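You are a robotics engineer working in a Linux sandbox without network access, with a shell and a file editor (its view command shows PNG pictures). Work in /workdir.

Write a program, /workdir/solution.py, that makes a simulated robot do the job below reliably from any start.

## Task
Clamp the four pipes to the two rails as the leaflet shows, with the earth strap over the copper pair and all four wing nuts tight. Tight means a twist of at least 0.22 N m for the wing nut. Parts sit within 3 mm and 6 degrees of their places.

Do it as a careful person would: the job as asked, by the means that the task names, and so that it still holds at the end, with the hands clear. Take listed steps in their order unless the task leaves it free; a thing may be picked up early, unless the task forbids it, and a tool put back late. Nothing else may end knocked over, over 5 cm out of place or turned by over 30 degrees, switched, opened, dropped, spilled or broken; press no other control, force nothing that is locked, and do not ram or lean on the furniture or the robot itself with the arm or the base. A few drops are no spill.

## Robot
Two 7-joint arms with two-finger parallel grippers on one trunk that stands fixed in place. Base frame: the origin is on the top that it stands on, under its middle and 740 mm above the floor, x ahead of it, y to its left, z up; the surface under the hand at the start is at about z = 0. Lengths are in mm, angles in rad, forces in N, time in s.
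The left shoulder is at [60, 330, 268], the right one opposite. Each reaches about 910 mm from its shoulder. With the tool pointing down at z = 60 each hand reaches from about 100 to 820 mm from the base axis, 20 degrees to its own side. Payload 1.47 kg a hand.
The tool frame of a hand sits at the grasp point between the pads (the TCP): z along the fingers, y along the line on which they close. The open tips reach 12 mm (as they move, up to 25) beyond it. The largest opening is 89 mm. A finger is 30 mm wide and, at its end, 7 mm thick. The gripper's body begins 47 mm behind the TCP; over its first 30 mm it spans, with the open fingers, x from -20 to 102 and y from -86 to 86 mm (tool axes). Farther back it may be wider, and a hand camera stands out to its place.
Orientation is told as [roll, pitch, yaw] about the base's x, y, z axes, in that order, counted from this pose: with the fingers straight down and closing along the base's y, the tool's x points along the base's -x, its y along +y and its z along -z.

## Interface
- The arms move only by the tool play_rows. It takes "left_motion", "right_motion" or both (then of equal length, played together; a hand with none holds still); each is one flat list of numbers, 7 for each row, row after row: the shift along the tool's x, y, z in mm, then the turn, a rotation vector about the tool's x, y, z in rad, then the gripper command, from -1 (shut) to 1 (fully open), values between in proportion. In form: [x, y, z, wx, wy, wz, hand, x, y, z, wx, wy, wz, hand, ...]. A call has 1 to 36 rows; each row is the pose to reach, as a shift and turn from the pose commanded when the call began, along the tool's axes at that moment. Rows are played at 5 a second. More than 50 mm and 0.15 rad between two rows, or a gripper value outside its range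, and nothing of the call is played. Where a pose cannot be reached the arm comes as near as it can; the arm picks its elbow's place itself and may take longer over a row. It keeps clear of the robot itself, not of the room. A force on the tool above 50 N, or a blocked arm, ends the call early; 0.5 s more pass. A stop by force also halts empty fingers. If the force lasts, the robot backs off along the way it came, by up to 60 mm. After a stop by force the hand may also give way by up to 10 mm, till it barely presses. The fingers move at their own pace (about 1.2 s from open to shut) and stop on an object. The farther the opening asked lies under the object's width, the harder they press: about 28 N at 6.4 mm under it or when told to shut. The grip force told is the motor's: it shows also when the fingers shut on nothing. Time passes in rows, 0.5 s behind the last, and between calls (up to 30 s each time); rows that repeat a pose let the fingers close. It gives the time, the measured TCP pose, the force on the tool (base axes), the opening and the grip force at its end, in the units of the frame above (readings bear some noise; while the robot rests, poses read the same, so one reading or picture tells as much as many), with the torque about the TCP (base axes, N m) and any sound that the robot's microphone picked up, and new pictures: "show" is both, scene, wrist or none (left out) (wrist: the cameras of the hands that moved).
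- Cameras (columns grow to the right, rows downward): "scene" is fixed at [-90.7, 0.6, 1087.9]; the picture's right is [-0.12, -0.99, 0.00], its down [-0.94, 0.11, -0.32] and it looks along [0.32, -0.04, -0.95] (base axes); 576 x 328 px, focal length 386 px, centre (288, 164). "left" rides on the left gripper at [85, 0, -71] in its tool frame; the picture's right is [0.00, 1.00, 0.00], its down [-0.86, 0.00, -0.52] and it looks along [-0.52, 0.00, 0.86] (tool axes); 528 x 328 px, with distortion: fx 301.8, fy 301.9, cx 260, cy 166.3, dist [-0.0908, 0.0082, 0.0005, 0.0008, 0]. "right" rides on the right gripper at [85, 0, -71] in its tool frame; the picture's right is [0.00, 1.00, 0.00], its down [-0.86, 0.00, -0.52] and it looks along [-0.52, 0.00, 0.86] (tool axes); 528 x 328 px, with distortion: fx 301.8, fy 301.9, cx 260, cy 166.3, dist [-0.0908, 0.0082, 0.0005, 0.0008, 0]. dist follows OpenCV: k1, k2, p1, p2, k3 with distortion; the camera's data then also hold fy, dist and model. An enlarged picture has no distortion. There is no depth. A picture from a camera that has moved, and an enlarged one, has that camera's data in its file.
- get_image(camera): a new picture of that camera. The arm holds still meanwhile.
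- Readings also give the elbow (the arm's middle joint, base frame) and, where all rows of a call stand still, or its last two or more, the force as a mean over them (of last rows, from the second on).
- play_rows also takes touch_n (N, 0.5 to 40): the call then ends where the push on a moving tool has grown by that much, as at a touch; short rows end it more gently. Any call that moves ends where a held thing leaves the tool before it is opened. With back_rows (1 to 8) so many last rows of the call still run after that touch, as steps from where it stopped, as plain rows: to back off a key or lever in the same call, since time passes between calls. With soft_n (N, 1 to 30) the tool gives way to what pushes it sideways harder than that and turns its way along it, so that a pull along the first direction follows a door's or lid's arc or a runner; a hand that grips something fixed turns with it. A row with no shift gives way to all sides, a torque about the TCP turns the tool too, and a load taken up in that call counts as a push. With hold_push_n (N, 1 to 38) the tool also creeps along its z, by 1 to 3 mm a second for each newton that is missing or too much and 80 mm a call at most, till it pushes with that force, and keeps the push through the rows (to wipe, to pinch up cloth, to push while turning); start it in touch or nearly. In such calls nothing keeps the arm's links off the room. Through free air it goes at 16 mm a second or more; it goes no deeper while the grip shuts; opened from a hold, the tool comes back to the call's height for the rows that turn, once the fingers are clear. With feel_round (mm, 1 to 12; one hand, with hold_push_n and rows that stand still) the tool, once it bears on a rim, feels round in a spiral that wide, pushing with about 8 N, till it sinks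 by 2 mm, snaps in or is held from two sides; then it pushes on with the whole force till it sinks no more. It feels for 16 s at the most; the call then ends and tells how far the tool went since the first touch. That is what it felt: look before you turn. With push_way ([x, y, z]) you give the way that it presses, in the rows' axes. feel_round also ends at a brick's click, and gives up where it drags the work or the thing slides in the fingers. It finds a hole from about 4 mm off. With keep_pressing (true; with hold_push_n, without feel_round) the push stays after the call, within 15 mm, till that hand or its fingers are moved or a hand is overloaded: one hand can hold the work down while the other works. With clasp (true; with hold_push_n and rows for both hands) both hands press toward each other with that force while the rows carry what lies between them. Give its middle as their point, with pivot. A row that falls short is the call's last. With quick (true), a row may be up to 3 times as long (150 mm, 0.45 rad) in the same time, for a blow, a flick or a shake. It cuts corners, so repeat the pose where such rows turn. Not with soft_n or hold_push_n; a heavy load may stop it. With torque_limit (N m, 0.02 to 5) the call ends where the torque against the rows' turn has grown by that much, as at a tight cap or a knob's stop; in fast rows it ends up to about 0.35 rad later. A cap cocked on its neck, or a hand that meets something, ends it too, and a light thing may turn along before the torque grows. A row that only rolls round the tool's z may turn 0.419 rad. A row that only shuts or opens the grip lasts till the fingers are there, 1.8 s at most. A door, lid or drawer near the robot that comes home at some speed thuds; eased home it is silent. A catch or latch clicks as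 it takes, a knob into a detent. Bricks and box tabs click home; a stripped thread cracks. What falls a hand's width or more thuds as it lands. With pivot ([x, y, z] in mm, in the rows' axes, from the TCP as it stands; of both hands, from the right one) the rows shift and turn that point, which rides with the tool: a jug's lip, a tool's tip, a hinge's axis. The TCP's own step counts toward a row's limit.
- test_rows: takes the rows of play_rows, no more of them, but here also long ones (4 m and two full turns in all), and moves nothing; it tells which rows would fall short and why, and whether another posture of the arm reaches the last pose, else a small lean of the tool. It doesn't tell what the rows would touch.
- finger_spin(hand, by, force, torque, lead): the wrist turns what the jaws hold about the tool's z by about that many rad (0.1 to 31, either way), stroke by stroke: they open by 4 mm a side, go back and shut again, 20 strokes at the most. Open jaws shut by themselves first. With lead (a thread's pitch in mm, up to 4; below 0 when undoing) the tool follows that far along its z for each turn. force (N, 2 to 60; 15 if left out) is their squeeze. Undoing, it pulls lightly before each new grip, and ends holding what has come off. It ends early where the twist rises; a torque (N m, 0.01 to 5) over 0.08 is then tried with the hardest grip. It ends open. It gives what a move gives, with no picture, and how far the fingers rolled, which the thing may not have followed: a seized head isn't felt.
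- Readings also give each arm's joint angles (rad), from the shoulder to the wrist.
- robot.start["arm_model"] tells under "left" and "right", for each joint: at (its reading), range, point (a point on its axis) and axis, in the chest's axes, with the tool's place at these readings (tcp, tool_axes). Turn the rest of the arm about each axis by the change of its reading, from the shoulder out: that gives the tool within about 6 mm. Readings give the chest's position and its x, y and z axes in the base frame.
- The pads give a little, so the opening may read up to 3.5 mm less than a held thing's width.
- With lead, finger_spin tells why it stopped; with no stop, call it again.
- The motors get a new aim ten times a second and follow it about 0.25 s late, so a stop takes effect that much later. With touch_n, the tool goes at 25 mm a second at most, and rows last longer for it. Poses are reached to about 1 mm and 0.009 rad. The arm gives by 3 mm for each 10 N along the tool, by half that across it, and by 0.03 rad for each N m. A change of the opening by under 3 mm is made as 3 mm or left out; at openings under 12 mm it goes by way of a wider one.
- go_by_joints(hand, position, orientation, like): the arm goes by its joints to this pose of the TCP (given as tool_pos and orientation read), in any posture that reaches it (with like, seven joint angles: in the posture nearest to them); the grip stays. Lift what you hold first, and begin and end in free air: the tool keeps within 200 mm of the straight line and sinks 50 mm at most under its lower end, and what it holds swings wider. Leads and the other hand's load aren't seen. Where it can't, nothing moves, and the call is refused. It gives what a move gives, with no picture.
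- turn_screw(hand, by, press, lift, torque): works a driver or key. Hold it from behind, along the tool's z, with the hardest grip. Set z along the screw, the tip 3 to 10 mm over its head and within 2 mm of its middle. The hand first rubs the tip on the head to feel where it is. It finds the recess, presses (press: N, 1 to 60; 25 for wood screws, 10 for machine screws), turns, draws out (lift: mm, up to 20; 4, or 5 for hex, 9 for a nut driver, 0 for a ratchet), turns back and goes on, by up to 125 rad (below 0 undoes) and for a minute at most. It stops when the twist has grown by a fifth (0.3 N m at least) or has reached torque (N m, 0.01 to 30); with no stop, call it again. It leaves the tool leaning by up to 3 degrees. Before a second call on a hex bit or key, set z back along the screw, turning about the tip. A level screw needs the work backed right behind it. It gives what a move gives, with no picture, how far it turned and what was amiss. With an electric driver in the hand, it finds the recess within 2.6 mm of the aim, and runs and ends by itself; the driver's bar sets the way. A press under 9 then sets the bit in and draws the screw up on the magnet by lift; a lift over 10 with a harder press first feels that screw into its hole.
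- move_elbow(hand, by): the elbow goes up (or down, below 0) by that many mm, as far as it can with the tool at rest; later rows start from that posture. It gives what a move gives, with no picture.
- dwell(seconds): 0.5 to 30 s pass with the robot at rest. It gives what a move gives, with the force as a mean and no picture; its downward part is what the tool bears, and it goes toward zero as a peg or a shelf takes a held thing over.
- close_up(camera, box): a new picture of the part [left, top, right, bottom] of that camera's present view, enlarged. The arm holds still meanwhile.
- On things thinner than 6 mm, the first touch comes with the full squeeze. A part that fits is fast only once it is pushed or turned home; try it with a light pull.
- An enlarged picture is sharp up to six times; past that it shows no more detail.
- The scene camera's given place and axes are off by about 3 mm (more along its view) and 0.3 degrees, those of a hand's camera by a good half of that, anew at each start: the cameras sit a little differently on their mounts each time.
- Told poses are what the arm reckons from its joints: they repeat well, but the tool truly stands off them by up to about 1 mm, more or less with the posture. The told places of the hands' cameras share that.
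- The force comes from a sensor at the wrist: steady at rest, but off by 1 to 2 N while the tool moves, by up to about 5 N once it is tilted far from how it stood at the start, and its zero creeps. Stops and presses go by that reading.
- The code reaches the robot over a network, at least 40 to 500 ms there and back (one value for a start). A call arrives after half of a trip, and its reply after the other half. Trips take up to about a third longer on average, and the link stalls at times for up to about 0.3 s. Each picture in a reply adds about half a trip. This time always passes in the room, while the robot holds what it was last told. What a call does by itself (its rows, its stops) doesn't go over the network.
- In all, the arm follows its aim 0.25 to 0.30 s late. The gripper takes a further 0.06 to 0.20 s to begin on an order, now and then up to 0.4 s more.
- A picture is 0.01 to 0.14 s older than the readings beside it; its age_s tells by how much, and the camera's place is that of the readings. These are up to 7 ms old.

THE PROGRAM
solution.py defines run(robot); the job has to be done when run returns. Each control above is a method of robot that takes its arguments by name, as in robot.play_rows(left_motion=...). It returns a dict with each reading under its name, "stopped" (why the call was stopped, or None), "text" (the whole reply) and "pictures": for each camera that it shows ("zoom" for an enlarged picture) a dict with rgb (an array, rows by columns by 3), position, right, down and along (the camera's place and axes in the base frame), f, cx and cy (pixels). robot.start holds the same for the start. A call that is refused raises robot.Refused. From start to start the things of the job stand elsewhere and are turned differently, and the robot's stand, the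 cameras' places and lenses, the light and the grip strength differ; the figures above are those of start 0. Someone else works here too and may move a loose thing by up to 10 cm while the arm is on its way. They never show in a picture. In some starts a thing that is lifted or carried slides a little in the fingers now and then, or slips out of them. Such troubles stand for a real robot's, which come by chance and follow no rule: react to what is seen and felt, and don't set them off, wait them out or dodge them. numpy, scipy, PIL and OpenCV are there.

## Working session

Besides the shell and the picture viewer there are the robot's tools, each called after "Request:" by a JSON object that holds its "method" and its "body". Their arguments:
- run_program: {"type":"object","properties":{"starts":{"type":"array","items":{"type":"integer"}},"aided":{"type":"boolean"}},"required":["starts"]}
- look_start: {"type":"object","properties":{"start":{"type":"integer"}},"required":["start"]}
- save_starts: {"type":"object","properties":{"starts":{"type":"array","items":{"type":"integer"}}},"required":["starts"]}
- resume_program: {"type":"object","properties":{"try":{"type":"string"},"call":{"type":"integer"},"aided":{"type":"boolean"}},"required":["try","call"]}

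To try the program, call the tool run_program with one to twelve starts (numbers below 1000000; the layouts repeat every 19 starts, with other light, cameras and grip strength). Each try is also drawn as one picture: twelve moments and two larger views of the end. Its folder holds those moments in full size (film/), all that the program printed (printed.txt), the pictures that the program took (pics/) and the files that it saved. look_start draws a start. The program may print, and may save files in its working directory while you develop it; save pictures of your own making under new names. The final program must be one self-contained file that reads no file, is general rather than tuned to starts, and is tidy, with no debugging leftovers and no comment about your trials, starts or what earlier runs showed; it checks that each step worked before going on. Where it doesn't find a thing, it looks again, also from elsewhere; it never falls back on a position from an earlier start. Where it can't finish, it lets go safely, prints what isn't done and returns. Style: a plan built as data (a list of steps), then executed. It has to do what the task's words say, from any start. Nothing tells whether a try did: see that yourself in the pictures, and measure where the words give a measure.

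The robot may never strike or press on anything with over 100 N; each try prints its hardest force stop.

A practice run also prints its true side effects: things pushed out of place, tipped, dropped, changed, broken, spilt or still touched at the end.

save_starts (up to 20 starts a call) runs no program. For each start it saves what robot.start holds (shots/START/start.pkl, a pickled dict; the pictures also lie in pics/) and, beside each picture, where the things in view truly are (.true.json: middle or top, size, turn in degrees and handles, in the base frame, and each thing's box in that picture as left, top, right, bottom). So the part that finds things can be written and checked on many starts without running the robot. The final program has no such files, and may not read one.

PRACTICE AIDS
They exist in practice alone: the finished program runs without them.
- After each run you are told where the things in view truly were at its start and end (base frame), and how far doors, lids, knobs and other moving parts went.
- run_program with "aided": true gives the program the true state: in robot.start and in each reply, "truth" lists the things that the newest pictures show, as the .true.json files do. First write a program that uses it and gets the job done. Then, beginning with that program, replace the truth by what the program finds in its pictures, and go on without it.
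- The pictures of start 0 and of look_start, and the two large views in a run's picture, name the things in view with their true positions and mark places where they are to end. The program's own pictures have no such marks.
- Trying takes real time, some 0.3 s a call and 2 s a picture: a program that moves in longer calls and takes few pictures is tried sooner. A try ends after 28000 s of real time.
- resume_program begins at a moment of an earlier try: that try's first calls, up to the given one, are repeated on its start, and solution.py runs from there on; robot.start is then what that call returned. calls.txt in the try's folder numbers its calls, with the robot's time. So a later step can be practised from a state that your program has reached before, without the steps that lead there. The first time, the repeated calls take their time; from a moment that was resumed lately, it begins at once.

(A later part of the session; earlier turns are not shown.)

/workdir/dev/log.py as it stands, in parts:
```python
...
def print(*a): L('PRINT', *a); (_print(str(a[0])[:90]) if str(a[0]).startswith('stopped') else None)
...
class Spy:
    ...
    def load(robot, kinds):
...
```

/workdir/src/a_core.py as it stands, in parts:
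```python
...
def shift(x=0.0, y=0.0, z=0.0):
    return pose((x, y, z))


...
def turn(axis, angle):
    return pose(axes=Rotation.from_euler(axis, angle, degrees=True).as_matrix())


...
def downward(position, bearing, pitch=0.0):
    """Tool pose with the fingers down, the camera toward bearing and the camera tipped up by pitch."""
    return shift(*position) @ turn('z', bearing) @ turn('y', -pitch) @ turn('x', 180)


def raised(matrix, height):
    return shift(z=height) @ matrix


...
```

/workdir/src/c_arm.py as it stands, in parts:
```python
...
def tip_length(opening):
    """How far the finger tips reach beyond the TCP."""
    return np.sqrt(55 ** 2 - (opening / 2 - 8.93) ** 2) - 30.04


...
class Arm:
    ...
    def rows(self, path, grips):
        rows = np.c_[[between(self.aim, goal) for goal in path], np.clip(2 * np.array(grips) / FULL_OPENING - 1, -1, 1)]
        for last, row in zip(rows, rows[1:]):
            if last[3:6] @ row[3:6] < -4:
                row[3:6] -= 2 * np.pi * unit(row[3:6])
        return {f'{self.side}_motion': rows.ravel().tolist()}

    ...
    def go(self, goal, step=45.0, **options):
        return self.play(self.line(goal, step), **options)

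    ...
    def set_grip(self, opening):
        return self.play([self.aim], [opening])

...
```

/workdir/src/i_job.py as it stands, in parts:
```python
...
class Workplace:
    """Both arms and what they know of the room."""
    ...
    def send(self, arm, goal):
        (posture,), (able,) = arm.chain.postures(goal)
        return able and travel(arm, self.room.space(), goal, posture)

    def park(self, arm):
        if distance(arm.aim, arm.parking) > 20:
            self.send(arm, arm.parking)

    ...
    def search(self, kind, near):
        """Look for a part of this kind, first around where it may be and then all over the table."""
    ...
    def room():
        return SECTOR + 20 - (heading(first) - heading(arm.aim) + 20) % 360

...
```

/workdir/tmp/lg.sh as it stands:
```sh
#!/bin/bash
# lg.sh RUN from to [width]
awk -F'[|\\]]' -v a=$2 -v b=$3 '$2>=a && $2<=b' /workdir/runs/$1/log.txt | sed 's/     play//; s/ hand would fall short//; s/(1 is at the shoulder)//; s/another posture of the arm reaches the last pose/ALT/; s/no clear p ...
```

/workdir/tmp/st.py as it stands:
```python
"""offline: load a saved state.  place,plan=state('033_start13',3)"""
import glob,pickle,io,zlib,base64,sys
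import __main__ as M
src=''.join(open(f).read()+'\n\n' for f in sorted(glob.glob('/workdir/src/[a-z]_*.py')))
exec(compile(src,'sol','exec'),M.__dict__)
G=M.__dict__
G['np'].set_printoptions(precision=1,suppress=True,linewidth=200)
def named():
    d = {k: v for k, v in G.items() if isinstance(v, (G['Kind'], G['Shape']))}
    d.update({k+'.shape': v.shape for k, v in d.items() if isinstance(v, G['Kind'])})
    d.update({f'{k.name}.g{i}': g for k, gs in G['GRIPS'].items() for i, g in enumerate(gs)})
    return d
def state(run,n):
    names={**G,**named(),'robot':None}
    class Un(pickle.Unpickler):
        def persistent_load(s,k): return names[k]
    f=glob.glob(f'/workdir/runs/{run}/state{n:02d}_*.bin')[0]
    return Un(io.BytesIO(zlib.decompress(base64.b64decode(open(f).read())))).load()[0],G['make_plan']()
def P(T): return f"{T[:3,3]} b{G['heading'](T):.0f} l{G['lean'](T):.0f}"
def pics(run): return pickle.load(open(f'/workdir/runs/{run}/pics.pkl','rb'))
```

```bash
cd /workdir && tmp/lg.sh 036_start34 0 60 260 | grep -v "   test" | head -20; echo ....; tmp/lg.sh 036_start34 150 260 220 | head -60
```

```text
[68|45] cal right [-0.6  0.1 -1.7  0.1 -0.2 -0. ] [ 340.9 -409.1   -0.3] b0 l180
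[68|45] cal left [0. 0. 0. 0. 0. 0.] None
[68|45] survey cold pipe [ 343. -148.] 0.95; earth strap [118. -96.] 0.93; hot pipe [ 343. -198.] 0.92; large saddle [ 202. -725.] 0.90; large saddle [  52. -577.] 0.80; large top [ 391. -753.] 0.86; large top [ 111. -738.] 0.80; small saddle [ 291. -672.] 0.9
[72|48] inspect small saddle [ 171.9 -564.1   10.7] moved [ 1.8 -1.1 -0.3] q0.75 up1.00 true [ 0.9  0.9 -0.3] y-75.0 t0
[75|51] PICK small saddle right w 76.0 [ 173.6 -563.7   24.3] b15 l10 cost 4.9 direct
[77|52] r {'touch_n': 4} [ 173.3 -563.4   24. ] F [0.5 0.1 0.3] Tz 0.0 w 88.8 q7 -0.96 
[80|55]   load [ 0.5  0.9  0.4 -0.4  0.  -0. ] borne 0.75 w76.0 true [ 0.1  0.6 -0.6] y-75.0 t0
....
[177|152]   stud [-0.2 -0.4  0. ] 0.68
[177|153]   load [-0.2 -0.1  0.2 -0.   0.  -0.1] borne 0.95 w30.0 true [ 0.7  2.2 -1.8] y-90.0 t1
[184|155] r {'touch_n': 4} [ 405.7 -465.6   58.3] F [ 0.1  0.  -0.4] Tz 0.0 w 30.0 q7 1.21 ['st 19: touch']
[184|155]   lowered over 1.6 (from 71.7) [0.3 0.7]
[185|156] r {'touch_n': 6} [ 405.7 -466.1   55.9] F [0.2 0.  0.2] Tz -0.01 w 30.0 q7 1.208 ['st 2: touch']
[185|156]   seated -0.8 [0.2 0.  0.2]
[189|161]   confirm [ 0.4 -0.5 -1.2  0.1 -0.3  0.1] 0.95 true [-0.1  0.6 -0.8] y-90.0 t0
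[189|161] PRINT done: large saddle on the far rail
[196|163]    test left: row 1 (row 1: the arm would meet the robot's body; short by 744.0 mm and 0.855 rad; NOALT; it does with the tool turned by [-0.227, 0.14, 0.0] rad about the base axes)
[196|164]    test left: row 1 (row 1: the arm would meet the robot's body; short by 683.0 mm and 1.274 rad; NOALT; it does with the tool turned by [-0.209, 0.14, -0.087] rad about the base axes)
[196|165]    test left: row 1 (row 1: the arm would meet the robot's body; short by 679.0 mm and 1.257 rad; NOALT; it does with the tool turned by [-0.209, 0.14, -0.052] rad about the base axes)
[196|166]    test left: row 1 (row 1: the arm would meet the robot's body; short by 741.0 mm and 0.855 rad; NOALT; it does with the tool turned by [-0.209, 0.14, -0.052] rad about the base axes)
[196|167]    test left: row 1 (row 1: the arm would meet the robot's body; short by 678.0 mm and 1.257 rad; NOALT; it does with the tool turned by [-0.227, 0.14, 0.0] rad about the base axes)
[196|168]    test left: row 1 (row 1: the arm would meet the robot's body; short by 679.0 mm and 1.553 rad; NOALT; it does with the tool turned by [-0.244, 0.07, -0.052] rad about the base axes)
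[196|169]    test left: row 1 (row 1: the arm would meet the robot's body; short by 734.0 mm and 0.768 rad; NOALT; it does with the tool turned by [-0.227, 0.14, 0.0] rad about the base axes)
[196|170]    test left: row 1 (row 1: the arm would meet the robot's body; short by 668.0 mm and 1.693 rad; NOALT; it does with the tool turned by [-0.227, 0.14, -0.052] rad about the base axes)
[196|171]    test left: row 1 (row 1: the arm would meet the robot's body; short by 743.0 mm and 0.873 rad; NOALT; it does with the tool turned by [-0.419, 0.262, -0.175] rad about the base axes)
[196|172]    test left: row 1 (row 1: the arm would meet the robot's body; short by 734.0 mm and 0.611 rad; NOALT; it does with the tool turned by [-0.244, 0.087, 0.0] rad about the base axes)
[196|173]    test left: row 1 (row 1: the arm would meet the robot's body; short by 660.0 mm and 1.396 rad; ALT)
[213|176] inspect wing nut [ 204.8 -293.9    6.3] moved [-2.9  1.  -0.5] q0.75 up-0.20 true [ 0.8  1.1 -0.7] y-124.0 t100
[213|177]    test left: row 1, 2, 3, 4, 5, 6 (row 1: the arm would meet the other arm; short by 8.0 mm and 0.035 rad; NOALT; it does with the tool turned by [-0.506, 0.017, -0.087] rad about the base axes)
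[213|178]    test left: row 4, 5, 6 (row 4: the arm would meet the robot's body; short by 6.0 mm and 0.0 rad; NOALT; it does with the tool turned by [-0.262, 0.017, 0.0] rad about the base axes)
[222|181] PUSH wing nut left [ 204.8 -293.9    6.3] [ 216.8 -322.7   32.4] b-64 l21 by [-42.1  85.1   0. ] cost 15.6
[224|182] l {'touch_n': 3} [ 216.4 -322.7   32.7] F [0.2 0.5 0.5] Tz 0.01 w 14.4 q7 -0.119 
[228|183] l {'touch_n': 12} [ 175.2 -237.6   32.7] F [-0.1  0.3  0.4] Tz 0.02 w 14.4 q7 -0.176 
[231|185] SEARCH wing nut [ 175.4 -234.4    6.3]
[242|191] found [ 231. -388.] q0.96 u-0.2; [ 148. -379.] q0.94 u-0.2; [ 191. -449.] q0.90 u-0.2; [ 164. -334.] q0.58 u-0.2
[250|195] inspect wing nut [ 192.9 -449.5    6.6] moved [ 2.  -0.6 -0.2] q0.81 up-0.18 true [-40.1 -60.5  -0.4] y22.0 t100
[255|198] PUSH wing nut right [ 192.9 -449.5    6.6] [ 187.4 -419.8   30.8] b-80 l30 by [  28.2 -152.4    0. ] cost 16.2
[257|199] r {'touch_n': 3} [ 186.7 -420.4   30.9] F [0.1 0.2 0.5] Tz 0.02 w 14.8 q7 0.234 
[264|200] r {'touch_n': 12} [ 215.1 -572.8   31.3] F [0.2 1.2 2.9] Tz 0.0 w 14.4 q7 0.141 
[268|202] SEARCH wing nut [ 212.7 -556.5    6.6]
[269|204] found [ 231. -388.] q0.96 u-0.2; [ 148. -379.] q0.94 u-0.2; [ 204. -581.] q0.80 u-0.2; [ 161. -333.] q0.63 u-0.2
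[269|204] PRINT done: room beside the plate
[274|207] inspect hot pipe [ 341.6 -196.3   17.1] moved [-1.4  1.5 -0. ] q0.87 up1.00 true [1.6 0.7 0.1] y-90.0 t90
[277|210] PICK hot pipe right w 22 [ 341.6 -196.3   37.1] b0 l0 cost 1.9 direct
[279|211] r {'touch_n': 4} [ 341.6 -196.5   36.4] F [ 0.2 -0.1 -0.1] Tz -0.01 w 30.8 q7 0.433 
[282|213]   load [0. 0. 0. 0. 0. 0.] borne 1.00 w21.6 true [ 0.9 -0.1  0.5] y-90.0 t90
[289|218] r {'touch_n': 4} [ 341.6 -325.9   63. ] F [ 0.4 -0.2  0.7] Tz -0.01 w 21.6 q7 0.012 ['st 11: touch']
[289|218]   lowered over 0.0 (from 38.0) [0.8 0. ]
[289|218]   seated 0.0 [ 0.4 -0.2  0.7]
[292|223]   confirm [0.4 0.3 0.  0.  0.  0.1] 0.62 true [0.7 0.1 0.4] y-90.0 t90
[292|223] PRINT done: hot pipe in the left grooves
[296|226] inspect cold pipe [ 341.3 -146.6   17.1] moved [-1.7  1.2 -0. ] q0.87 up1.00 true [1.3 0.4 0.1] y-90.0 t90
[299|229] PICK cold pipe right w 22 [ 341.3 -146.6   37.1] b0 l0 cost 1.9 direct
[301|230] r {'touch_n': 4} [ 341.1 -147.3   36.8] F [0.2 0.1 0. ] Tz 0.0 w 31.6 q7 0.571 
[305|232]   load [0. 0. 0. 0. 0. 0.] borne 1.00 w21.6 true [ 1.4 -0.4 -0. ] y-90.0 t90
[314|239] r {'touch_n': 4} [ 341.3 -367.9   63.4] F [-0.2 -0.2  0.4] Tz -0.02 w 21.6 q7 -0.133 ['st 11: touch']
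[314|239]   lowered over 0.1 (from 38.0) [0.8 0. ]
[314|239]   seated 0.1 [-0.2 -0.2  0.4]
[318|244]   confirm [-0.8 -0.1  0.  -0.  -0.   0.1] 0.74 true [0.8 0.1 0.4] y-90.0 t90
[318|244] PRINT done: cold pipe in the right grooves
[322|247] inspect waste pipe [341.1 -91.7  22.1] moved [-1.9  0.7 -0. ] q0.96 up1.00 true [1.1 0.3 0.1] y-90.0 t90
[326|250] PICK waste pipe right w 32 [341.1 -91.7  41.6] b0 l0 cost 1.6 direct
[328|251] r {'touch_n': 4} [341.4 -91.6  41.6] F [-0.2 -0.2  0. ] Tz -0.01 w 40.4 q7 0.703 
[331|253]   load [0. 0. 0. 0. 0. 0.] borne 1.00 w31.2 true [0.9 0.3 0.4] y-90.0 t90
[340|260] r {'touch_n': 4} [ 341.5 -439.6   68. ] F [ 0.4 -0.7  0.6] Tz -0.01 w 31.2 q7 -0.368 ['st 11: touch']
[340|260]   lowered over 0.1 (from 38.0) [ 0.4 -0.5]
[340|260]   seated 0.1 [ 0.4 -0.7  0.6]
```

```bash
cd /workdir && tmp/lg.sh 036_start34 540 930 260 | head -70; ls runs/036_start34/ | grep -v "^v0" | head -40
```

```text
[736|540]    test left: row 1 (row 1: the arm would meet the robot's body; short by 831.0 mm and 1.972 rad; NOALT)
[736|541]    test right: row 1 (row 1: the arm would meet the robot's body; short by 4.0 mm and 0.017 rad; NOALT; it does with the tool turned by [0.244, -0.035, -0.07] rad about the base axes)
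[744|544] inspect wing nut [ 149.9 -379.9    6.6] moved [-0.   0.1 -0. ] q0.93 up-0.19 true [-0.1  1.1 -0.4] y9.0 t100
[744|545]    test right: row 4, 5, 6 (row 4: the arm would meet the robot's body; short by 31.0 mm and 0.0 rad; NOALT)
[750|547]    test left: row 1 (row 1: the arm would meet the robot's body; short by 813.0 mm and 0.436 rad; NOALT)
[750|548]    test left: row 1 (row 1: the arm would meet the robot's body; short by 807.0 mm and 0.506 rad; NOALT)
[754|551] inspect wing nut [ 150.2 -380.     6.6] moved [ 0.3 -0.2 -0. ] q0.79 up-0.17 true [ 0.2  1.  -0.4] y9.0 t100
[754|552]    test right: row 4, 5, 6 (row 4: the arm would meet the robot's body; short by 31.0 mm and 0.0 rad; NOALT)
[760|555] inspect wing nut [ 149.8 -380.     6.6] moved [-0.4  0.   0. ] q0.88 up-0.19 true [-0.2  1.  -0.4] y9.0 t100
[760|556]    test right: row 5 (row 5: the arm would meet the robot's body; short by 24.0 mm and 0.0 rad; NOALT)
[769|559] inspect wing nut [ 150.  -380.2    6.8] moved [ 0.2 -0.2  0.2] q0.78 up-0.21 true [ 0.   0.8 -0.2] y9.0 t100
[773|562] PUSH wing nut right [ 150.  -380.2    6.8] [ 121.2 -413.1   30.6] b143 l47 by [35.2 28.1  0. ] cost 35.1
[775|563] r {'touch_n': 3} [ 121.  -413.2   30.5] F [0.1 0.  0.7] Tz 0.03 w 0.0 q7 2.805 
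[778|564] r {'touch_n': 12} [ 156.1 -384.8   31.5] F [ 0.  -0.6  1.5] Tz 0.02 w 0.0 q7 2.862 
[781|566] SEARCH wing nut [ 174.6 -360.6    6.8]
[783|568] found [ 231. -388.] q0.96 u-0.2; [ 163. -334.] q0.83 u-0.2; [ 158. -366.] q0.78 u-0.2
[783|569]    test right: row 1 (row 1: the arm would meet the robot's body; short by 46.0 mm and 0.401 rad; NOALT)
[783|570]    test right: row 1 (row 1: the arm would meet the robot's body; short by 120.0 mm and 0.96 rad; NOALT)
[791|572]    test left: row 1 (row 1: the arm would meet the robot's body; short by 797.0 mm and 0.384 rad; NOALT)
[791|573]    test left: row 1 (row 1: the arm would meet the robot's body; short by 821.0 mm and 2.042 rad; NOALT)
[791|574]    test left: row 1 (row 1: the arm would meet the robot's body; short by 824.0 mm and 2.025 rad; NOALT)
[791|575]    test left: row 1 (row 1: the arm would meet the robot's body; short by 810.0 mm and 2.007 rad; NOALT)
[791|576]    test right: row 1 (row 1: the arm would meet the robot's body; short by 126.0 mm and 0.297 rad; NOALT)
[791|576] PRINT wing nut on the far small top: no hand gets at the wing nut
[791|577]    test left: row 1 (row 1: the arm would meet the robot's body; short by 750.0 mm and 0.436 rad; NOALT)
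[791|578]    test left: row 1 (row 1: the arm would meet the robot's body; short by 756.0 mm and 0.349 rad; NOALT)
[791|579]    test left: row 1 (row 1: the arm would meet the robot's body; short by 748.0 mm and 0.611 rad; NOALT)
[791|580]    test right: row 1 (row 1: the arm would meet the robot's body; short by 103.0 mm and 0.489 rad; NOALT)
[791|581]    test right: row 1 (row 1: the arm would meet the robot's body; short by 87.0 mm and 0.14 rad; NOALT)
[791|582]    test left: row 1 (row 1: the arm would meet the robot's body; short by 782.0 mm and 2.025 rad; NOALT)
[791|583]    test left: row 1 (row 1: the arm would meet the robot's body; short by 785.0 mm and 2.007 rad; NOALT)
[791|584]    test left: row 1 (row 1: the arm would meet the robot's body; short by 753.0 mm and 0.384 rad; NOALT)
[791|585]    test left: row 1 (row 1: the arm would meet the robot's body; short by 748.0 mm and 0.471 rad; NOALT)
[791|586]    test right: row 1 (row 1: the arm would meet the robot's body; short by 90.0 mm and 0.559 rad; NOALT)
[791|586] PRINT wing nut on the far small top: no hand gets at the wing nut
[791|586] SEARCH wing nut [ 340.9 -409.1   -0.3]
[874|628]   NO WAY left [ 169.1 -222.7  253. ] b40 l15 from [ 197.6 -144.6  326.5] b33 l0 [1.258, 0.051, 0.033, 1.7, -0.002, 1.389, 1.88]
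[884|656]   NO WAY left [ 187.1 -253.8  253. ] b20 l15 from [ 211.5 -140.4  326.5] b16 l0 [1.206, 0.051, 0.056, 1.702, -0.003, 1.389, 1.534]
[896|684]   NO WAY left [ 141.6 -199.6  253. ] b60 l15 from [ 165.5 -152.8  326.5] b54 l0 [1.203, 0.052, 0.159, 1.7, -0.009, 1.391, 2.299]
[912|712]   NO WAY left [ 107.9 -187.4  253. ] b80 l15 from [ 118.2 -160.7  326.5] b77 l0 [1.154, 0.054, 0.309, 1.7, -0.016, 1.389, 2.805]
[932|740]   NO WAY left [ 193.3 -289.1  253. ] b0 l15 from [ 209.4 -141.1  326.5] b-1 l0 [1.21, 0.052, 0.056, 1.696, -0.005, 1.393, 1.244]
[942|745] found [ 231. -388.] q0.96 u-0.2; [ 158. -366.] q0.93 u-0.2; [ 557. -369.] q0.51 u-0.2; [ 163. -334.] q0.89 u-0.2; [ -42. -333.] q0.60 u1.0
[942|746]    test right: row 1 (row 1: the arm would meet the robot's body; short by 96.0 mm and 0.803 rad; NOALT)
[942|746] PRINT wing nut on the far small top: no hand gets at the wing nut
[942|746] SEARCH wing nut [ 340.9 -409.1   -0.3]
[1017|788]   NO WAY left [ 169.1 -222.7  253. ] b40 l15 from [ 197.6 -144.6  326.5] b33 l0 [1.281, 0.051, 0.007, 1.698, 0.0, 1.391, 1.869]
[1027|816]   NO WAY left [ 187.1 -253.8  253. ] b20 l15 from [ 211.5 -140.4  326.5] b16 l0 [1.246, 0.051, 0.012, 1.7, 0.0, 1.391, 1.532]
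[1037|844]   NO WAY left [ 141.6 -199.6  253. ] b60 l15 from [ 165.5 -152.8  326.5] b54 l0 [1.262, 0.049, 0.098, 1.703, -0.005, 1.388, 2.293]
[1051|872]   NO WAY left [ 107.9 -187.4  253. ] b80 l15 from [ 118.2 -160.7  326.5] b77 l0 [1.23, 0.051, 0.229, 1.698, -0.01, 1.391, 2.801]
[1067|900]   NO WAY left [ 193.3 -289.1  253. ] b0 l15 from [ 209.4 -141.1  326.5] b-1 l0 [0.995, 0.054, 0.274, 1.695, -0.012, 1.395, 1.25]
[1076|905] found [ 231. -388.] q0.96 u-0.2; [ 163. -334.] q0.89 u-0.2; [ 158. -366.] q0.96 u-0.2; [ 557. -371.] q0.53 u-0.2; [ -48. -332.] q0.61 u-0.2
[1076|905] PRINT wing nut on the far small top: no wing nut is to be had
[1076|905] SEARCH wing nut [ 340.9 -409.1   -0.3]
calls.txt
film
film.png
log.txt
pics
pics.pkl
printed.txt
solution.py
state01_74.bin
state02_103.bin
state03_133.bin
state04_161.bin
state05_204.bin
state06_223.bin
state07_244.bin
state08_265.bin
state09_286.bin
state10_315.bin
state11_345.bin
state12_372.bin
state13_400.bin
state14_427.bin
state15_472.bin
state16_523.bin
```

View /workdir/runs/036_start34/film.png

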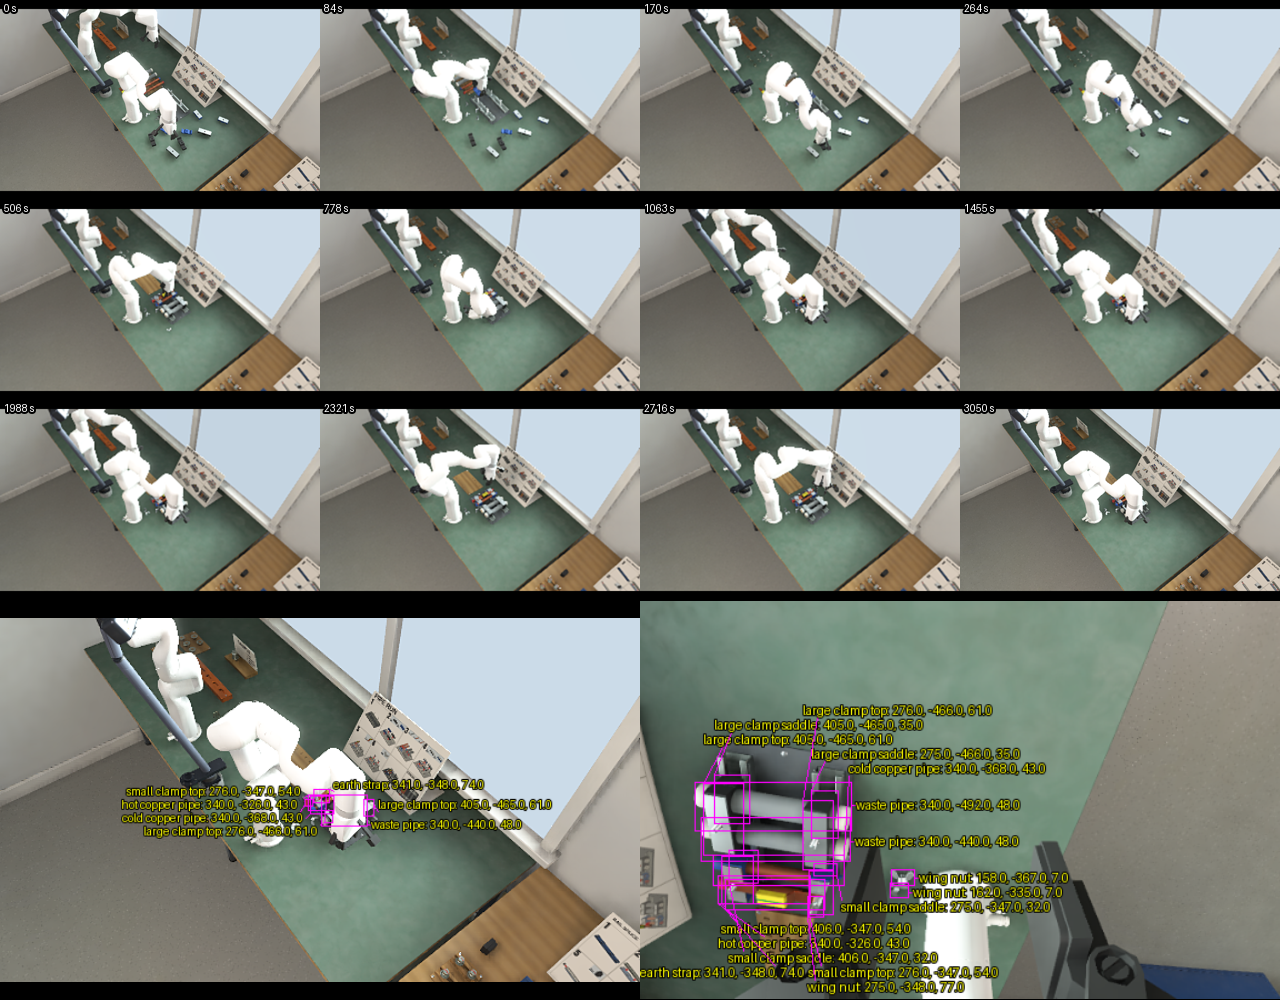

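```bash
cd /workdir && ls tmp/*.py dev/ shots/0 shots/0/pics; cat tmp/t_push.py; python3 - <<'E'
import json,glob,numpy as np
for s in range(19):
    th={}
    for f in glob.glob(f'shots/{s}/pics/*.true.json'):
        d=json.load(open(f)); d=d.get('things',d) if isinstance(d,dict) else d
        for t in d: th[(t['name'],tuple(np.round(t.get('centre',t.get('top')))))]=t
    hot=[t for t in th.values() if 'hot' in t['name']]
    out=[]
    for t in th.values():
        if 'centre' not in t: continue
        c=np.array(t['centre']); r=min(np.hypot(c[0]-60,abs(c[1])-330),999)
        if 'nut' in t['name'] or r<190: out.append(f"{t['name'].replace('wing nut','N').replace('clamp ','')}({c[0]:.0f},{c[1]:.0f}) r{r:.0f}")
    print(s, 'plate y', round(hot[0]['centre'][1]-212.8) if hot else None, '; '.join(out))
E
```

```text
tmp/a.py
tmp/ds.py
tmp/ed1.py
tmp/geo.py
tmp/grid.py
tmp/lst.py
tmp/maps.py
tmp/mont.py
tmp/rep.py
tmp/st.py
tmp/sub.py
tmp/t1.py
tmp/t2.py
tmp/t3.py
tmp/t4.py
tmp/t5.py
tmp/t6.py
tmp/t_cal.py
tmp/t_cal2.py
tmp/t_cal3.py
tmp/t_clut.py
tmp/t_col.py
tmp/t_det.py
tmp/t_det2.py
tmp/t_det3.py
tmp/t_esc.py
tmp/t_fix.py
tmp/t_gr.py
tmp/t_hand.py
tmp/t_link.py
tmp/t_nut.py
tmp/t_push.py
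tmp/t_v.py
tmp/v.py

dev/:
base0.py
d1.py
d2.py
e1.py
e10.py
e2.py
e3.py
e4.py
e5.py
e6.py
e7.py
e8.py
e9.py
log.py
probe.py

shots/0:
pics
start.pkl

shots/0/pics:
000_left.json
000_left.png
000_left.true.json
000_right.json
000_right.png
000_right.true.json
000_scene.json
000_scene.png
000_scene.true.json
from st import *
import time
for run,n,kind in (('033_start13',2,LARGE_SADDLE),('033_start15',13,NUT),('033_start15',4,NUT),('033_start17',19,NUT),('033_start17',4,NUT),('033_start18',13,NUT),('033_start16',13,NUT),('033_start16',4,NUT),('033_start14',12,STRAP)):
    place,plan=state(run,n); place.mishaps=[]; place.refused=[]
    step=[s for s in plan if s.kind is kind][0]
    print(run,n)
    for part in place.room.loose:
        if part.kind is kind and part.quality>SURE:
            t=time.time(); g=place.best_grasp(step,part)
            print('  ',part.middle[:2].round(),'hem' if hemmed_in(place,part) else '   ',g and (g.arm.side,g.grip.width,P(g.tool),round(g.cost,1),np.round(g.push).tolist()),f'{time.time()-t:.1f}s')
0 plate y -10 small saddle(230,-254) r186; large saddle(177,-467) r180; earth strap(180,234) r154; N(421,158) r400; N(451,27) r495; N(29,-238) r97
1 plate y 190 small saddle(116,172) r168; earth strap(143,450) r146; N(139,249) r113
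2 plate y 190 earth strap(141,485) r175; N(170,112) r244; N(109,167) r170; N(191,257) r150
3 plate y -10 large saddle(208,-319) r148; large saddle(179,-456) r173; earth strap(72,144) r186; N(309,151) r307; N(444,159) r420; N(199,-78) r288
4 plate y 190 small top(186,-203) r179; N(174,133) r228; N(468,254) r415; N(76,222) r109
5 plate y 90 large saddle(103,-153) r182; earth strap(150,248) r122; N(35,176) r156; N(135,175) r172; N(447,4) r506
6 plate y -260 small top(62,-457) r127; earth strap(160,-255) r125; N(154,-144) r208; N(405,-253) r353; N(136,-16) r323
7 plate y 90 large saddle(233,-318) r173; N(166,364) r111; N(290,-111) r318; N(129,39) r299
8 plate y -110 small saddle(196,-202) r187; large saddle(220,-391) r171; N(42,-230) r102
9 plate y 190 large saddle(203,-288) r149; earth strap(148,487) r180; N(476,219) r431; N(421,-97) r430
10 plate y -60 large saddle(207,-379) r155; N(488,11) r534; N(83,-146) r185; N(125,-59) r279; N(460,-89) r467
11 plate y 190 small top(216,-286) r162; earth strap(201,350) r142; N(170,492) r196; N(467,338) r407; N(479,108) r474; N(143,127) r219
12 plate y -110 large top(115,-436) r119; earth strap(82,180) r152; N(85,-118) r213
13 plate y 190 small saddle(54,153) r177; small top(142,-212) r144; small saddle(181,208) r172; earth strap(168,447) r159; N(464,316) r404; N(297,-71) r351; N(459,33) r497
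14 plate y -210 small saddle(204,-448) r186; N(110,-179) r159; N(200,-38) r324; N(454,-160) r429; N(470,-383) r413
15 plate y -410 N(150,-381) r103; N(204,-295) r148; N(233,-389) r183; N(193,-450) r179
16 plate y -310 N(105,-444) r123; N(480,-283) r423; N(483,-377) r426
17 plate y -410 large saddle(57,-519) r189; N(229,-515) r251; N(79,-739) r409
18 plate y -210 small saddle(80,-181) r150; large saddle(226,-406) r183; earth strap(74,149) r182; N(194,-90) r275; N(267,-44) r353; N(36,-464) r136
```

```bash
cd /workdir && cat tmp/mk.sh; cat dev/probe.py | head -40; cat tmp/t_link.py | head -40; grep -h "meet the robot" runs/036_start39/calls.txt | head -2; tail -3 runs/036_start39/calls.txt | cut -c1-400; python3 -c "
import pickle,numpy as np
s=pickle.load(open('shots/0/start.pkl','rb')); m=s['arm_model']['right']
for k,v in m.items(): print(k,np.round(v,3).tolist())"
```

```text
#!/bin/bash
cd /workdir; for f in src/[a-z]_*.py; do python3 -c "import sys;print(open('$f').read().rstrip()+'\n\n')"; done | python3 -c "import sys;print(sys.stdin.read().rstrip())" > solution.py
for f in "$@"; do cat dev/$f.py >> solution.py; done
python3 -c "compile(open('solution.py').read(),'s','exec')"; wc -l solution.py

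_mp=make_plan
def make_plan():
    p=_mp(); return [p[i] for i in (0,1,4,5,8,9,12,13,14,15,16)]
VERBOSE=True
from st import *
place,plan=state('033_start17',13)
arm=place.arms[1]; ch=arm.chain
print(ch.points, ch.axes, ch.at, ch.limits)
for pos,b,q7,tag in (((309,-763.5,47.1),-30,-0.117,'54N'),((308.4,-723.6,37.4),-30,-0.22,'15N'),((349,-723.9,48.5),-30,-0.154,'70N'),((348.2,-684.3,50.2),-30,-0.223,'56N'),((350,-683.7,29),-30,-0.211,'ok'),((508.3,-562.3,32.5),-34,0.065,'s18 55N')):
    for p in (66,70):
      for bb in (b,b-30,b+30):
        T=downward(pos,bb,p)
        for tw in (1.3,-1.3):
          for j3 in (0,):
            seed=np.array([[ -1.2*np.sign(ch.axes[0,2]),0.3,j3,1.5,tw,1.1,0]])
            q,ok=ch.solve([T],seed)
            if ok[0] and abs(q[0,6]-q7)<0.35:
                t,pts,d=ch.forward(q)
                print(tag,p,bb,np.round(q[0],2).tolist(),'J6',pts[0,5],'ax',np.round(d[0,5],2).tolist(),'J7',pts[0,6])
758 2323.5 s play_rows
759 2325.1 s play_rows
760 2326.6 s play_rows
at [-0.916, -0.544, 0.231, 2.075, 0.119, 1.595, 2.425]
range [[-3.054, 3.054], [-2.025, 2.059], [-3.054, 3.054], [-0.052, 3.159], [-3.054, 3.054], [-1.658, 3.107], [-3.054, 3.054]]
point [[60.0, -330.0, 0.0], [60.0, -330.0, 0.0], [-32.2, -209.8, 250.8], [3.9, -237.2, 277.2], [267.0, -453.2, 363.4], [267.0, -453.2, 363.4], [324.7, -503.1, 266.6]]
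axis [[0.0, 0.0, 1.0], [0.793, 0.609, 0.0], [-0.315, 0.41, 0.856], [0.653, 0.748, -0.118], [0.755, -0.655, 0.027], [0.655, 0.756, 0.001], [0.002, -0.001, -1.0]]Traceback (most recent call last):
  File "<string>", line 4, in <module>
    for k,v in m.items(): print(k,np.round(v,3).tolist())
                                  ~~~~~~~~^^^^^
    return _wrapfunc(a, 'round', decimals=decimals, out=out)
    return _wrapit(obj, method, *args, **kwds)
    result = getattr(arr, method)(*args, **kwds)
numpy._core._exceptions._UFuncOutputCastingError: Cannot cast ufunc 'multiply' output from dtype('float64') to dtype('bool') with casting rule 'same_kind'
```

```bash
cd /workdir && tmp/lg.sh 036_start39 985 1030 330 | head -40; grep REFUSED runs/036_start39/log.txt | cut -c1-250 | sort | uniq -c | sort -rn | head; grep -m3 -i "refus\|no way" runs/036_start39/calls.txt | cut -c1-600
```

```text
[1470|986]   NO WAY right [323.7 -37.6  73.2] b79 l10 from [137.1 210.5  73.3] b169 l10 [1.346, 0.449, 0.031, 1.916, 0.225, 0.792, -1.731]
[1470|995]   NO WAY right [312.9 -35.1  72.2] b120 l0 from [137.1 210.5  73.3] b169 l10 [1.346, 0.449, 0.031, 1.916, 0.225, 0.792, -1.731]
[1470|1004]   NO WAY right [352.9 -35.1  72.2] b120 l0 from [137.1 210.5  73.3] b169 l10 [1.346, 0.449, 0.031, 1.916, 0.225, 0.792, -1.731]
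[1470|1013]   NO WAY right [306.4 -40.7  72.2] b150 l0 from [137.1 210.5  73.3] b169 l10 [1.346, 0.449, 0.031, 1.916, 0.225, 0.792, -1.731]
[1470|1022]   NO WAY right [392.9 -35.1  72.2] b120 l0 from [137.1 210.5  73.3] b169 l10 [1.346, 0.449, 0.031, 1.916, 0.225, 0.792, -1.731]
[1470|1022] PRINT wing nut on the near large top: there is no room to put the wing nut down
[1470|1030]   NO WAY right [332.8 -51.5  80.1] b144 l71 from [137.1 210.5  73.3] b169 l10 [1.346, 0.449, 0.031, 1.916, 0.225, 0.792, -1.731]
```

```bash
cd /workdir && cat > dev/e11.py <<'E'

import pickle, re
def run(robot):
    place = Workplace(robot, [])
    L_, R_ = place.arms
    for arm in place.arms:
        if arm.aim[2, 3] < 350: arm.go(raised(arm.aim, 350 - arm.aim[2, 3]))
    place.room.clutter = place.room.clutter * 0 + 100
    place.park(L_); place.park(R_)
    rng = np.random.default_rng(1); out = []
    def probe(arm, tag, a, b, opening):
        t = robot.test_rows(**arm.rows([a, b], [opening] * 2))['text']
        out.append(dict(tag=tag, a=a, b=b, opening=arm.opening, text=t, joints=arm.joints, other=[x.joints for x in place.arms]))
    def tool(az, lam, tau, psi, r, centre, opening):
        T = shift(*centre[:2]) @ turn('z', az) @ shift(r, 0, 2) @ turn('y', lam) @ turn('x', tau) @ downward((0, 0, 0), psi) @ shift(z=-tip_length(opening))
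        return T
    c = R_.chain.shoulder
    for opening in (0, 48):
        place.send(R_, downward((c[0] + 230, c[1] - 230, 200), -45)); R_.set_grip(opening)
        for i in range(220):
            lam, tau, psi = rng.choice([0, 10, 20, 30, 40, 50, 60]), rng.choice([0, 0, 20, -20, 40, -40]), rng.choice(np.arange(-150, 151, 30))
            probe(R_, ('own', lam, tau, psi), tool(-45, lam, tau, psi, 320, c, opening), tool(-45, lam, tau, psi, 30, c, opening), opening)
    place.park(R_)
    for opening in (0, 48):
        place.send(L_, downward((300, -60, 200), -60)); L_.set_grip(opening)
        for i in range(150):
            az = rng.choice([90, 70, 50, 30, 10])
            lam, tau, psi = rng.choice([0, 10, 20, 30, 45]), rng.choice([0, 0, 20, -20]), (rng.choice(np.arange(-150, 151, 30)) - 60 - az + 180) % 360 - 180
            probe(L_, ('other', az, lam, tau, psi), tool(az, lam, tau, psi, 230, c, opening), tool(az, lam, tau, psi, 30, c, opening), opening)
    pickle.dump(out, open('probe.pkl', 'wb'))
    for o in out[:3] + out[-3:]: print(o['text'][:400])
E
tmp/mk.sh e11
```

```text
2111 solution.py
```

Request:
{"method": "run_program", "body": {"starts": [0]}}

```text
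start 0: the program ran to its end; ended at 141 s after 754 calls; force stops 0; side effects: none; picture: runs/037_start0/film.png
truly, at the start (base frame, mm): small clamp saddle middle [145.0, -122.0, 11.0], turned 8.0 degrees; small clamp top middle [332.0, -246.0, 11.0], turned 52.0 degrees; hot copper pipe middle [340.0, 203.0, 17.0], turned -90.0 degrees; small clamp saddle middle [230.0, -254.0, 11.0], turned 99.0 degrees; small clamp top middle [41.0, -119.0, 11.0], turned 77.0 degrees; cold copper pipe middle [340.0, 253.0, 17.0], turned -90.0 degrees; large clamp saddle middle [177.0, -467.0, 14.0], turned 122.0 degrees; large clamp top middle [374.0, -441.0, 13.0], turned -74.0 degrees; waste pipe middle [340.0, 308.0, 22.0], turned -90.0 degrees; large clamp saddle middle [248.0, -374.0, 14.0], turned -88.0 degrees; large clamp top middle [442.0, -229.0, 13.0], turned 57.0 degrees; waste pipe middle [340.0, 369.0, 22.0], turned -90.0 degrees; earth strap middle [180.0, 234.0, 10.0], turned -71.0 degrees; wing nut middle [421.0, 158.0, 7.0], turned -168.0 degrees; wing nut middle [451.0, 27.0, 7.0], turned 34.0 degrees; wing nut middle [29.0, -238.0, 7.0], turned 116.0 degrees
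truly, at the end (base frame, mm): small clamp saddle middle [145.0, -122.0, 11.0], turned 8.0 degrees; small clamp top middle [332.0, -246.0, 11.0], turned 52.0 degrees; hot copper pipe middle [340.0, 203.0, 17.0], turned -90.0 degrees; small clamp saddle middle [230.0, -254.0, 11.0], turned 99.0 degrees; small clamp top middle [41.0, -119.0, 11.0], turned 77.0 degrees; cold copper pipe middle [340.0, 253.0, 17.0], turned -90.0 degrees; large clamp saddle middle [177.0, -467.0, 14.0], turned 122.0 degrees; large clamp top middle [374.0, -441.0, 13.0], turned -74.0 degrees; waste pipe middle [340.0, 308.0, 22.0], turned -90.0 degrees; large clamp saddle middle [248.0, -374.0, 14.0], turned -88.0 degrees; large clamp top middle [442.0, -229.0, 13.0], turned 57.0 degrees; waste pipe middle [340.0, 369.0, 22.0], turned -90.0 degrees; earth strap middle [180.0, 234.0, 10.0], turned -71.0 degrees; wing nut middle [421.0, 158.0, 7.0], turned -168.0 degrees; wing nut middle [83.0, -11.0, 7.0], turned -56.0 degrees; wing nut middle [451.0, 27.0, 7.0], turned 34.0 degrees
right hand would fall short: row 2 (row 2: the arm would meet the robot's body; short by 65.0 mm and 0.0 rad; no clear posture reaches the last pose from here)
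right hand would fall short: row 2 (row 2: the arm would meet the robot's body; short by 27.0 mm and 0.0 rad; no clear posture reaches the last pose from here)
right hand would fall short: row 2 (row 2: the arm would meet the robot's body; short by 42.0 mm and 0.0 rad; no clear posture reaches the last pose from here)
left hand would fall short: row 2 (row 2: the arm would meet the robot's body; short by 75.0 mm and 0.0 rad; no clear posture reaches the last pose from here)
left hand would fall short: row 2 (row 2: the arm would meet the robot's body; short by 75.0 mm and 0.0 rad; no clear posture reaches the last pose from here)
left hand would fall short: row 2 (row 2: the arm would meet the robot's body; short by 49.0 mm and 0.0 rad; no clear posture reaches the last pose from here)
```

```bash
cd /workdir/tmp && cat > t_self.py <<'E'
from st import *
import re,pickle
out=pickle.load(open('/workdir/runs/037_start0/probe.pkl','rb'))
rows=[]
from collections import Counter
C=Counter()
for o in out:
    m=re.search(r'row (\d)[^(]*\(row (\d): ([^;]*); short by ([\d.]+) mm and ([\d.]+) rad',o['text'])
    C[(o['tag'][0],m and m.group(2),m and m.group(3)[:50])]+=1
    if m and m.group(2)=='2':
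        rows.append((o['tag'],o['opening'],30+float(m.group(4)),float(m.group(5)),m.group(3)))
for k,v in C.items(): print(k,v)
own=[r for r in rows if r[0][0]=='own']
for op in (0,48):
  print('opening',op)
  for lam in (0,10,20,30,40,50,60):
    print(lam, ' '.join(f"t{r[0][2]}p{r[0][3]}:{r[2]:.0f}" for r in sorted(own,key=lambda r:(abs(r[0][2]),abs(r[0][3]))) if r[0][1]==lam and abs(r[1]-op)<9))
E
python3 t_self.py
```

```text
('own', '2', "the arm would meet the robot's body") 384
('own', '2', 'joint 4 at its end (1 is at the shoulder)') 54
('own', '2', 'joint 4, 7 at its end (1 is at the shoulder)') 2
('other', '2', "the arm would meet the robot's body") 208
('other', '1', "the arm would meet the robot's body") 31
('other', '2', 'the arm would meet the other arm') 40
('other', '1', 'the arm is stretched') 18
('other', '1', 'joint 2, 7 at its end (1 is at the shoulder)') 1
('other', '1', 'joint 7 at its end (1 is at the shoulder)') 1
('other', '1', 'joint 1 at its end (1 is at the shoulder)') 1
opening 0
0 t0p0:187 t0p0:187 t0p-30:187 t0p-30:187 t0p-30:187 t0p60:196 t0p60:196 t0p120:196 t0p120:196 t0p-120:187 t0p150:196 t0p-150:207 t20p0:151 t20p0:151 t20p-30:151 t20p30:151 t20p30:151 t20p60:151 t20p60:151 t-20p90:151 t-20p-120:171 t20p150:174 t20p-150:151 t40p0:94 t-40p0:124 t40p0:94 t-40p30:113 t-40p60:113 t40p-60:98 t40p90:113 t-40p90:128 t40p90:113 t-40p-90:133 t40p120:137 t-40p120:127
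10 t0p0:139 t0p30:139 t0p-30:139 t0p60:139 t0p60:139 t0p-60:139 t0p90:139 t0p-90:139 t0p-90:139 t0p-120:139 t0p120:139 t0p150:139 t0p-150:158 t0p150:139 t0p150:139 t-20p0:110 t20p0:107 t-20p-30:110 t-20p-30:110 t20p30:102 t-20p-30:110 t20p-60:107 t20p60:115 t-20p90:133 t-20p90:133 t-20p-90:137 t-20p-90:137 t20p120:109 t20p-120:115 t20p-120:115 t20p150:151 t40p-30:83 t40p-90:102 t-40p90:118 t40p90:102 t40p-90:102 t-40p-90:125
20 t0p0:89 t0p0:89 t0p0:89 t0p60:110 t0p120:109 t0p-120:110 t-20p30:89 t-20p30:89 t-20p-60:102 t20p60:101 t20p-60:89 t20p150:127 t-20p-150:127 t-20p-150:127 t-20p150:96 t-40p0:84 t-40p-30:89 t-40p30:86 t40p30:82 t-40p30:86 t40p-60:78 t40p-60:78 t-40p90:107 t-40p-90:107 t-40p-90:107 t-40p150:97 t40p150:115
30 t0p30:80 t0p60:90 t0p-120:90 t0p-120:90 t0p120:87 t0p150:96 t0p-150:89 t0p150:96 t-20p-30:81 t-20p30:81 t20p30:77 t-20p90:95 t-20p-150:101 t-20p-150:101 t-40p0:80 t-40p0:80 t-40p-30:80 t-40p-30:80 t-40p30:80 t40p-60:74 t-40p90:95 t-40p-90:95 t40p-90:81 t-40p90:95 t-40p-90:95 t-40p-120:89 t40p120:74 t40p-120:81 t-40p-120:89 t-40p120:90 t40p-150:72 t-40p150:83
40 t0p-30:75 t0p-30:75 t0p30:74 t0p30:74 t0p90:80 t0p-120:77 t0p150:75 t0p150:75 t0p-150:74 t-20p0:74 t-20p0:74 t-20p0:74 t-20p-30:75 t-20p-30:75 t-20p60:78 t20p-60:71 t-20p-60:74 t20p150:80 t20p150:80 t20p-150:71 t40p-30:68 t-40p-30:74 t40p60:68 t-40p90:84 t-40p90:84 t40p90:69 t40p120:68 t-40p120:77 t-40p-120:80 t40p120:68 t-40p-120:80 t40p150:72 t40p150:72
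50 t0p0:66 t0p0:66 t0p-30:68 t0p-30:68 t0p30:68 t0p30:68 t0p-60:66 t0p60:66 t0p60:66 t0p90:66 t-20p30:69 t20p60:63 t20p-60:65 t20p120:63 t20p-150:65 t20p150:66 t-40p0:66 t-40p0:66 t40p30:59 t-40p-60:68 t40p60:57 t-40p-60:68 t40p-60:59 t-40p-90:72 t-40p-90:72 t40p-90:59 t-40p-120:71 t40p120:59 t-40p-150:68
60 t0p0:57 t0p0:57 t0p0:57 t0p-30:59 t0p60:57 t0p60:57 t0p-60:57 t0p60:57 t0p-120:57 t0p-120:57 t0p-150:59 t0p-150:59 t20p0:56 t-20p-60:59 t-20p-150:60 t40p0:50 t40p-30:51 t40p-60:51 t-40p-60:62 t40p-60:51 t40p-60:51 t40p90:48 t40p90:48 t-40p120:62 t-40p-120:60 t-40p-150:62 t-40p-150:62
opening 48
0 t0p30:184 t0p120:196 t0p120:196 t0p120:196 t0p150:196 t0p-150:207 t-20p0:151 t20p30:151 t-20p30:151 t20p-60:151 t-20p60:151 t-20p90:170 t20p-90:151 t20p-90:151 t20p120:151 t-20p150:151 t20p150:174 t-20p-150:260 t40p0:95 t40p0:95 t40p-30:98 t-40p60:119 t40p90:128 t40p90:128 t-40p-90:146 t40p150:158
10 t0p0:139 t0p0:139 t0p30:139 t0p30:139 t0p60:139 t0p-60:139 t0p90:158 t0p-120:139 t0p-120:139 t0p-120:139 t0p-120:139 t0p-150:158 t20p-30:107 t-20p-60:137 t-20p-90:139 t20p-90:136 t20p120:110 t-20p-120:123 t20p-120:136 t20p-120:136 t20p120:110 t20p120:110 t20p120:110 t20p-150:110 t20p150:151 t-40p-30:102 t-40p-30:102 t40p90:118 t-40p120:131 t40p120:112 t40p150:137
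20 t0p0:89 t0p0:89 t0p30:112 t0p-30:112 t0p30:112 t0p60:115 t0p-60:112 t0p60:115 t0p-90:122 t0p150:118 t0p150:118 t0p150:118 t20p0:89 t-20p0:89 t20p30:99 t-20p-60:110 t20p60:112 t-20p-60:110 t-20p-60:110 t-20p-60:110 t-20p90:125 t20p-120:112 t20p120:102 t20p120:102 t-20p150:98 t-20p150:98 t-20p-150:127 t20p-150:99 t-40p0:82 t-40p0:82 t40p0:84 t40p0:84 t-40p30:89 t40p-60:98 t-40p60:107 t40p90:107 t40p-90:107 t-40p-90:122 t40p-90:107 t40p120:98 t40p-120:107 t-40p150:98
30 t0p-30:87 t0p-30:87 t0p-60:101 t0p60:106 t0p60:106 t0p90:107 t0p-90:107 t0p120:101 t0p-120:106 t0p120:101 t0p120:101 t0p-120:106 t0p-150:95 t0p-150:95 t0p-150:95 t20p0:80 t-20p0:75 t20p-30:83 t-20p-30:90 t-20p-30:90 t20p-60:99 t-20p90:107 t-20p90:107 t-20p120:103 t20p120:99 t40p-30:74 t40p30:95 t40p-30:74 t40p-30:74 t40p-60:96 t40p-60:96 t40p90:106 t40p-90:106 t-40p-90:107 t40p-120:104 t-40p150:92 t-40p-150:101
40 t0p0:72 t0p0:72 t0p0:72 t0p-60:98 t0p-60:98 t0p60:102 t0p-60:98 t0p90:104 t0p-150:90 t0p150:84 t0p150:84 t-20p0:69 t-20p-30:86 t-20p-60:99 t20p90:103 t-20p-90:104 t-20p-120:103 t20p120:96 t20p-150:92 t-20p-150:90 t40p30:92 t-40p30:86 t-40p-30:87 t40p30:92 t-40p90:104 t40p90:103 t-40p120:99
50 t0p0:66 t0p-30:80 t0p60:98 t0p-60:96 t0p-90:99 t0p-120:98 t0p-120:98 t0p150:80 t-20p-30:81 t-20p-30:81 t-20p60:99 t20p-60:95 t-20p90:101 t-20p120:96 t-20p150:81 t20p150:77 t-40p30:84 t-40p-60:98 t-40p-60:98 t40p-90:99 t40p90:99 t-40p120:98 t40p-120:98 t-40p150:83
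60 t0p-30:77 t0p30:84 t0p60:96 t0p60:96 t0p60:96 t0p-90:92 t0p90:92 t0p-120:96 t0p-120:96 t0p-120:96 t0p-120:96 t0p150:77 t0p150:77 t20p-30:74 t-20p-30:78 t20p-90:92 t-20p90:95 t-20p-90:95 t20p-120:95 t20p120:95 t20p150:74 t20p-150:86 t-40p30:81 t-40p-60:95 t40p60:95 t-40p90:96 t40p90:93 t-40p-120:99 t40p120:96 t-40p120:95 t40p150:68 t40p-150:83 t40p-150:83
```

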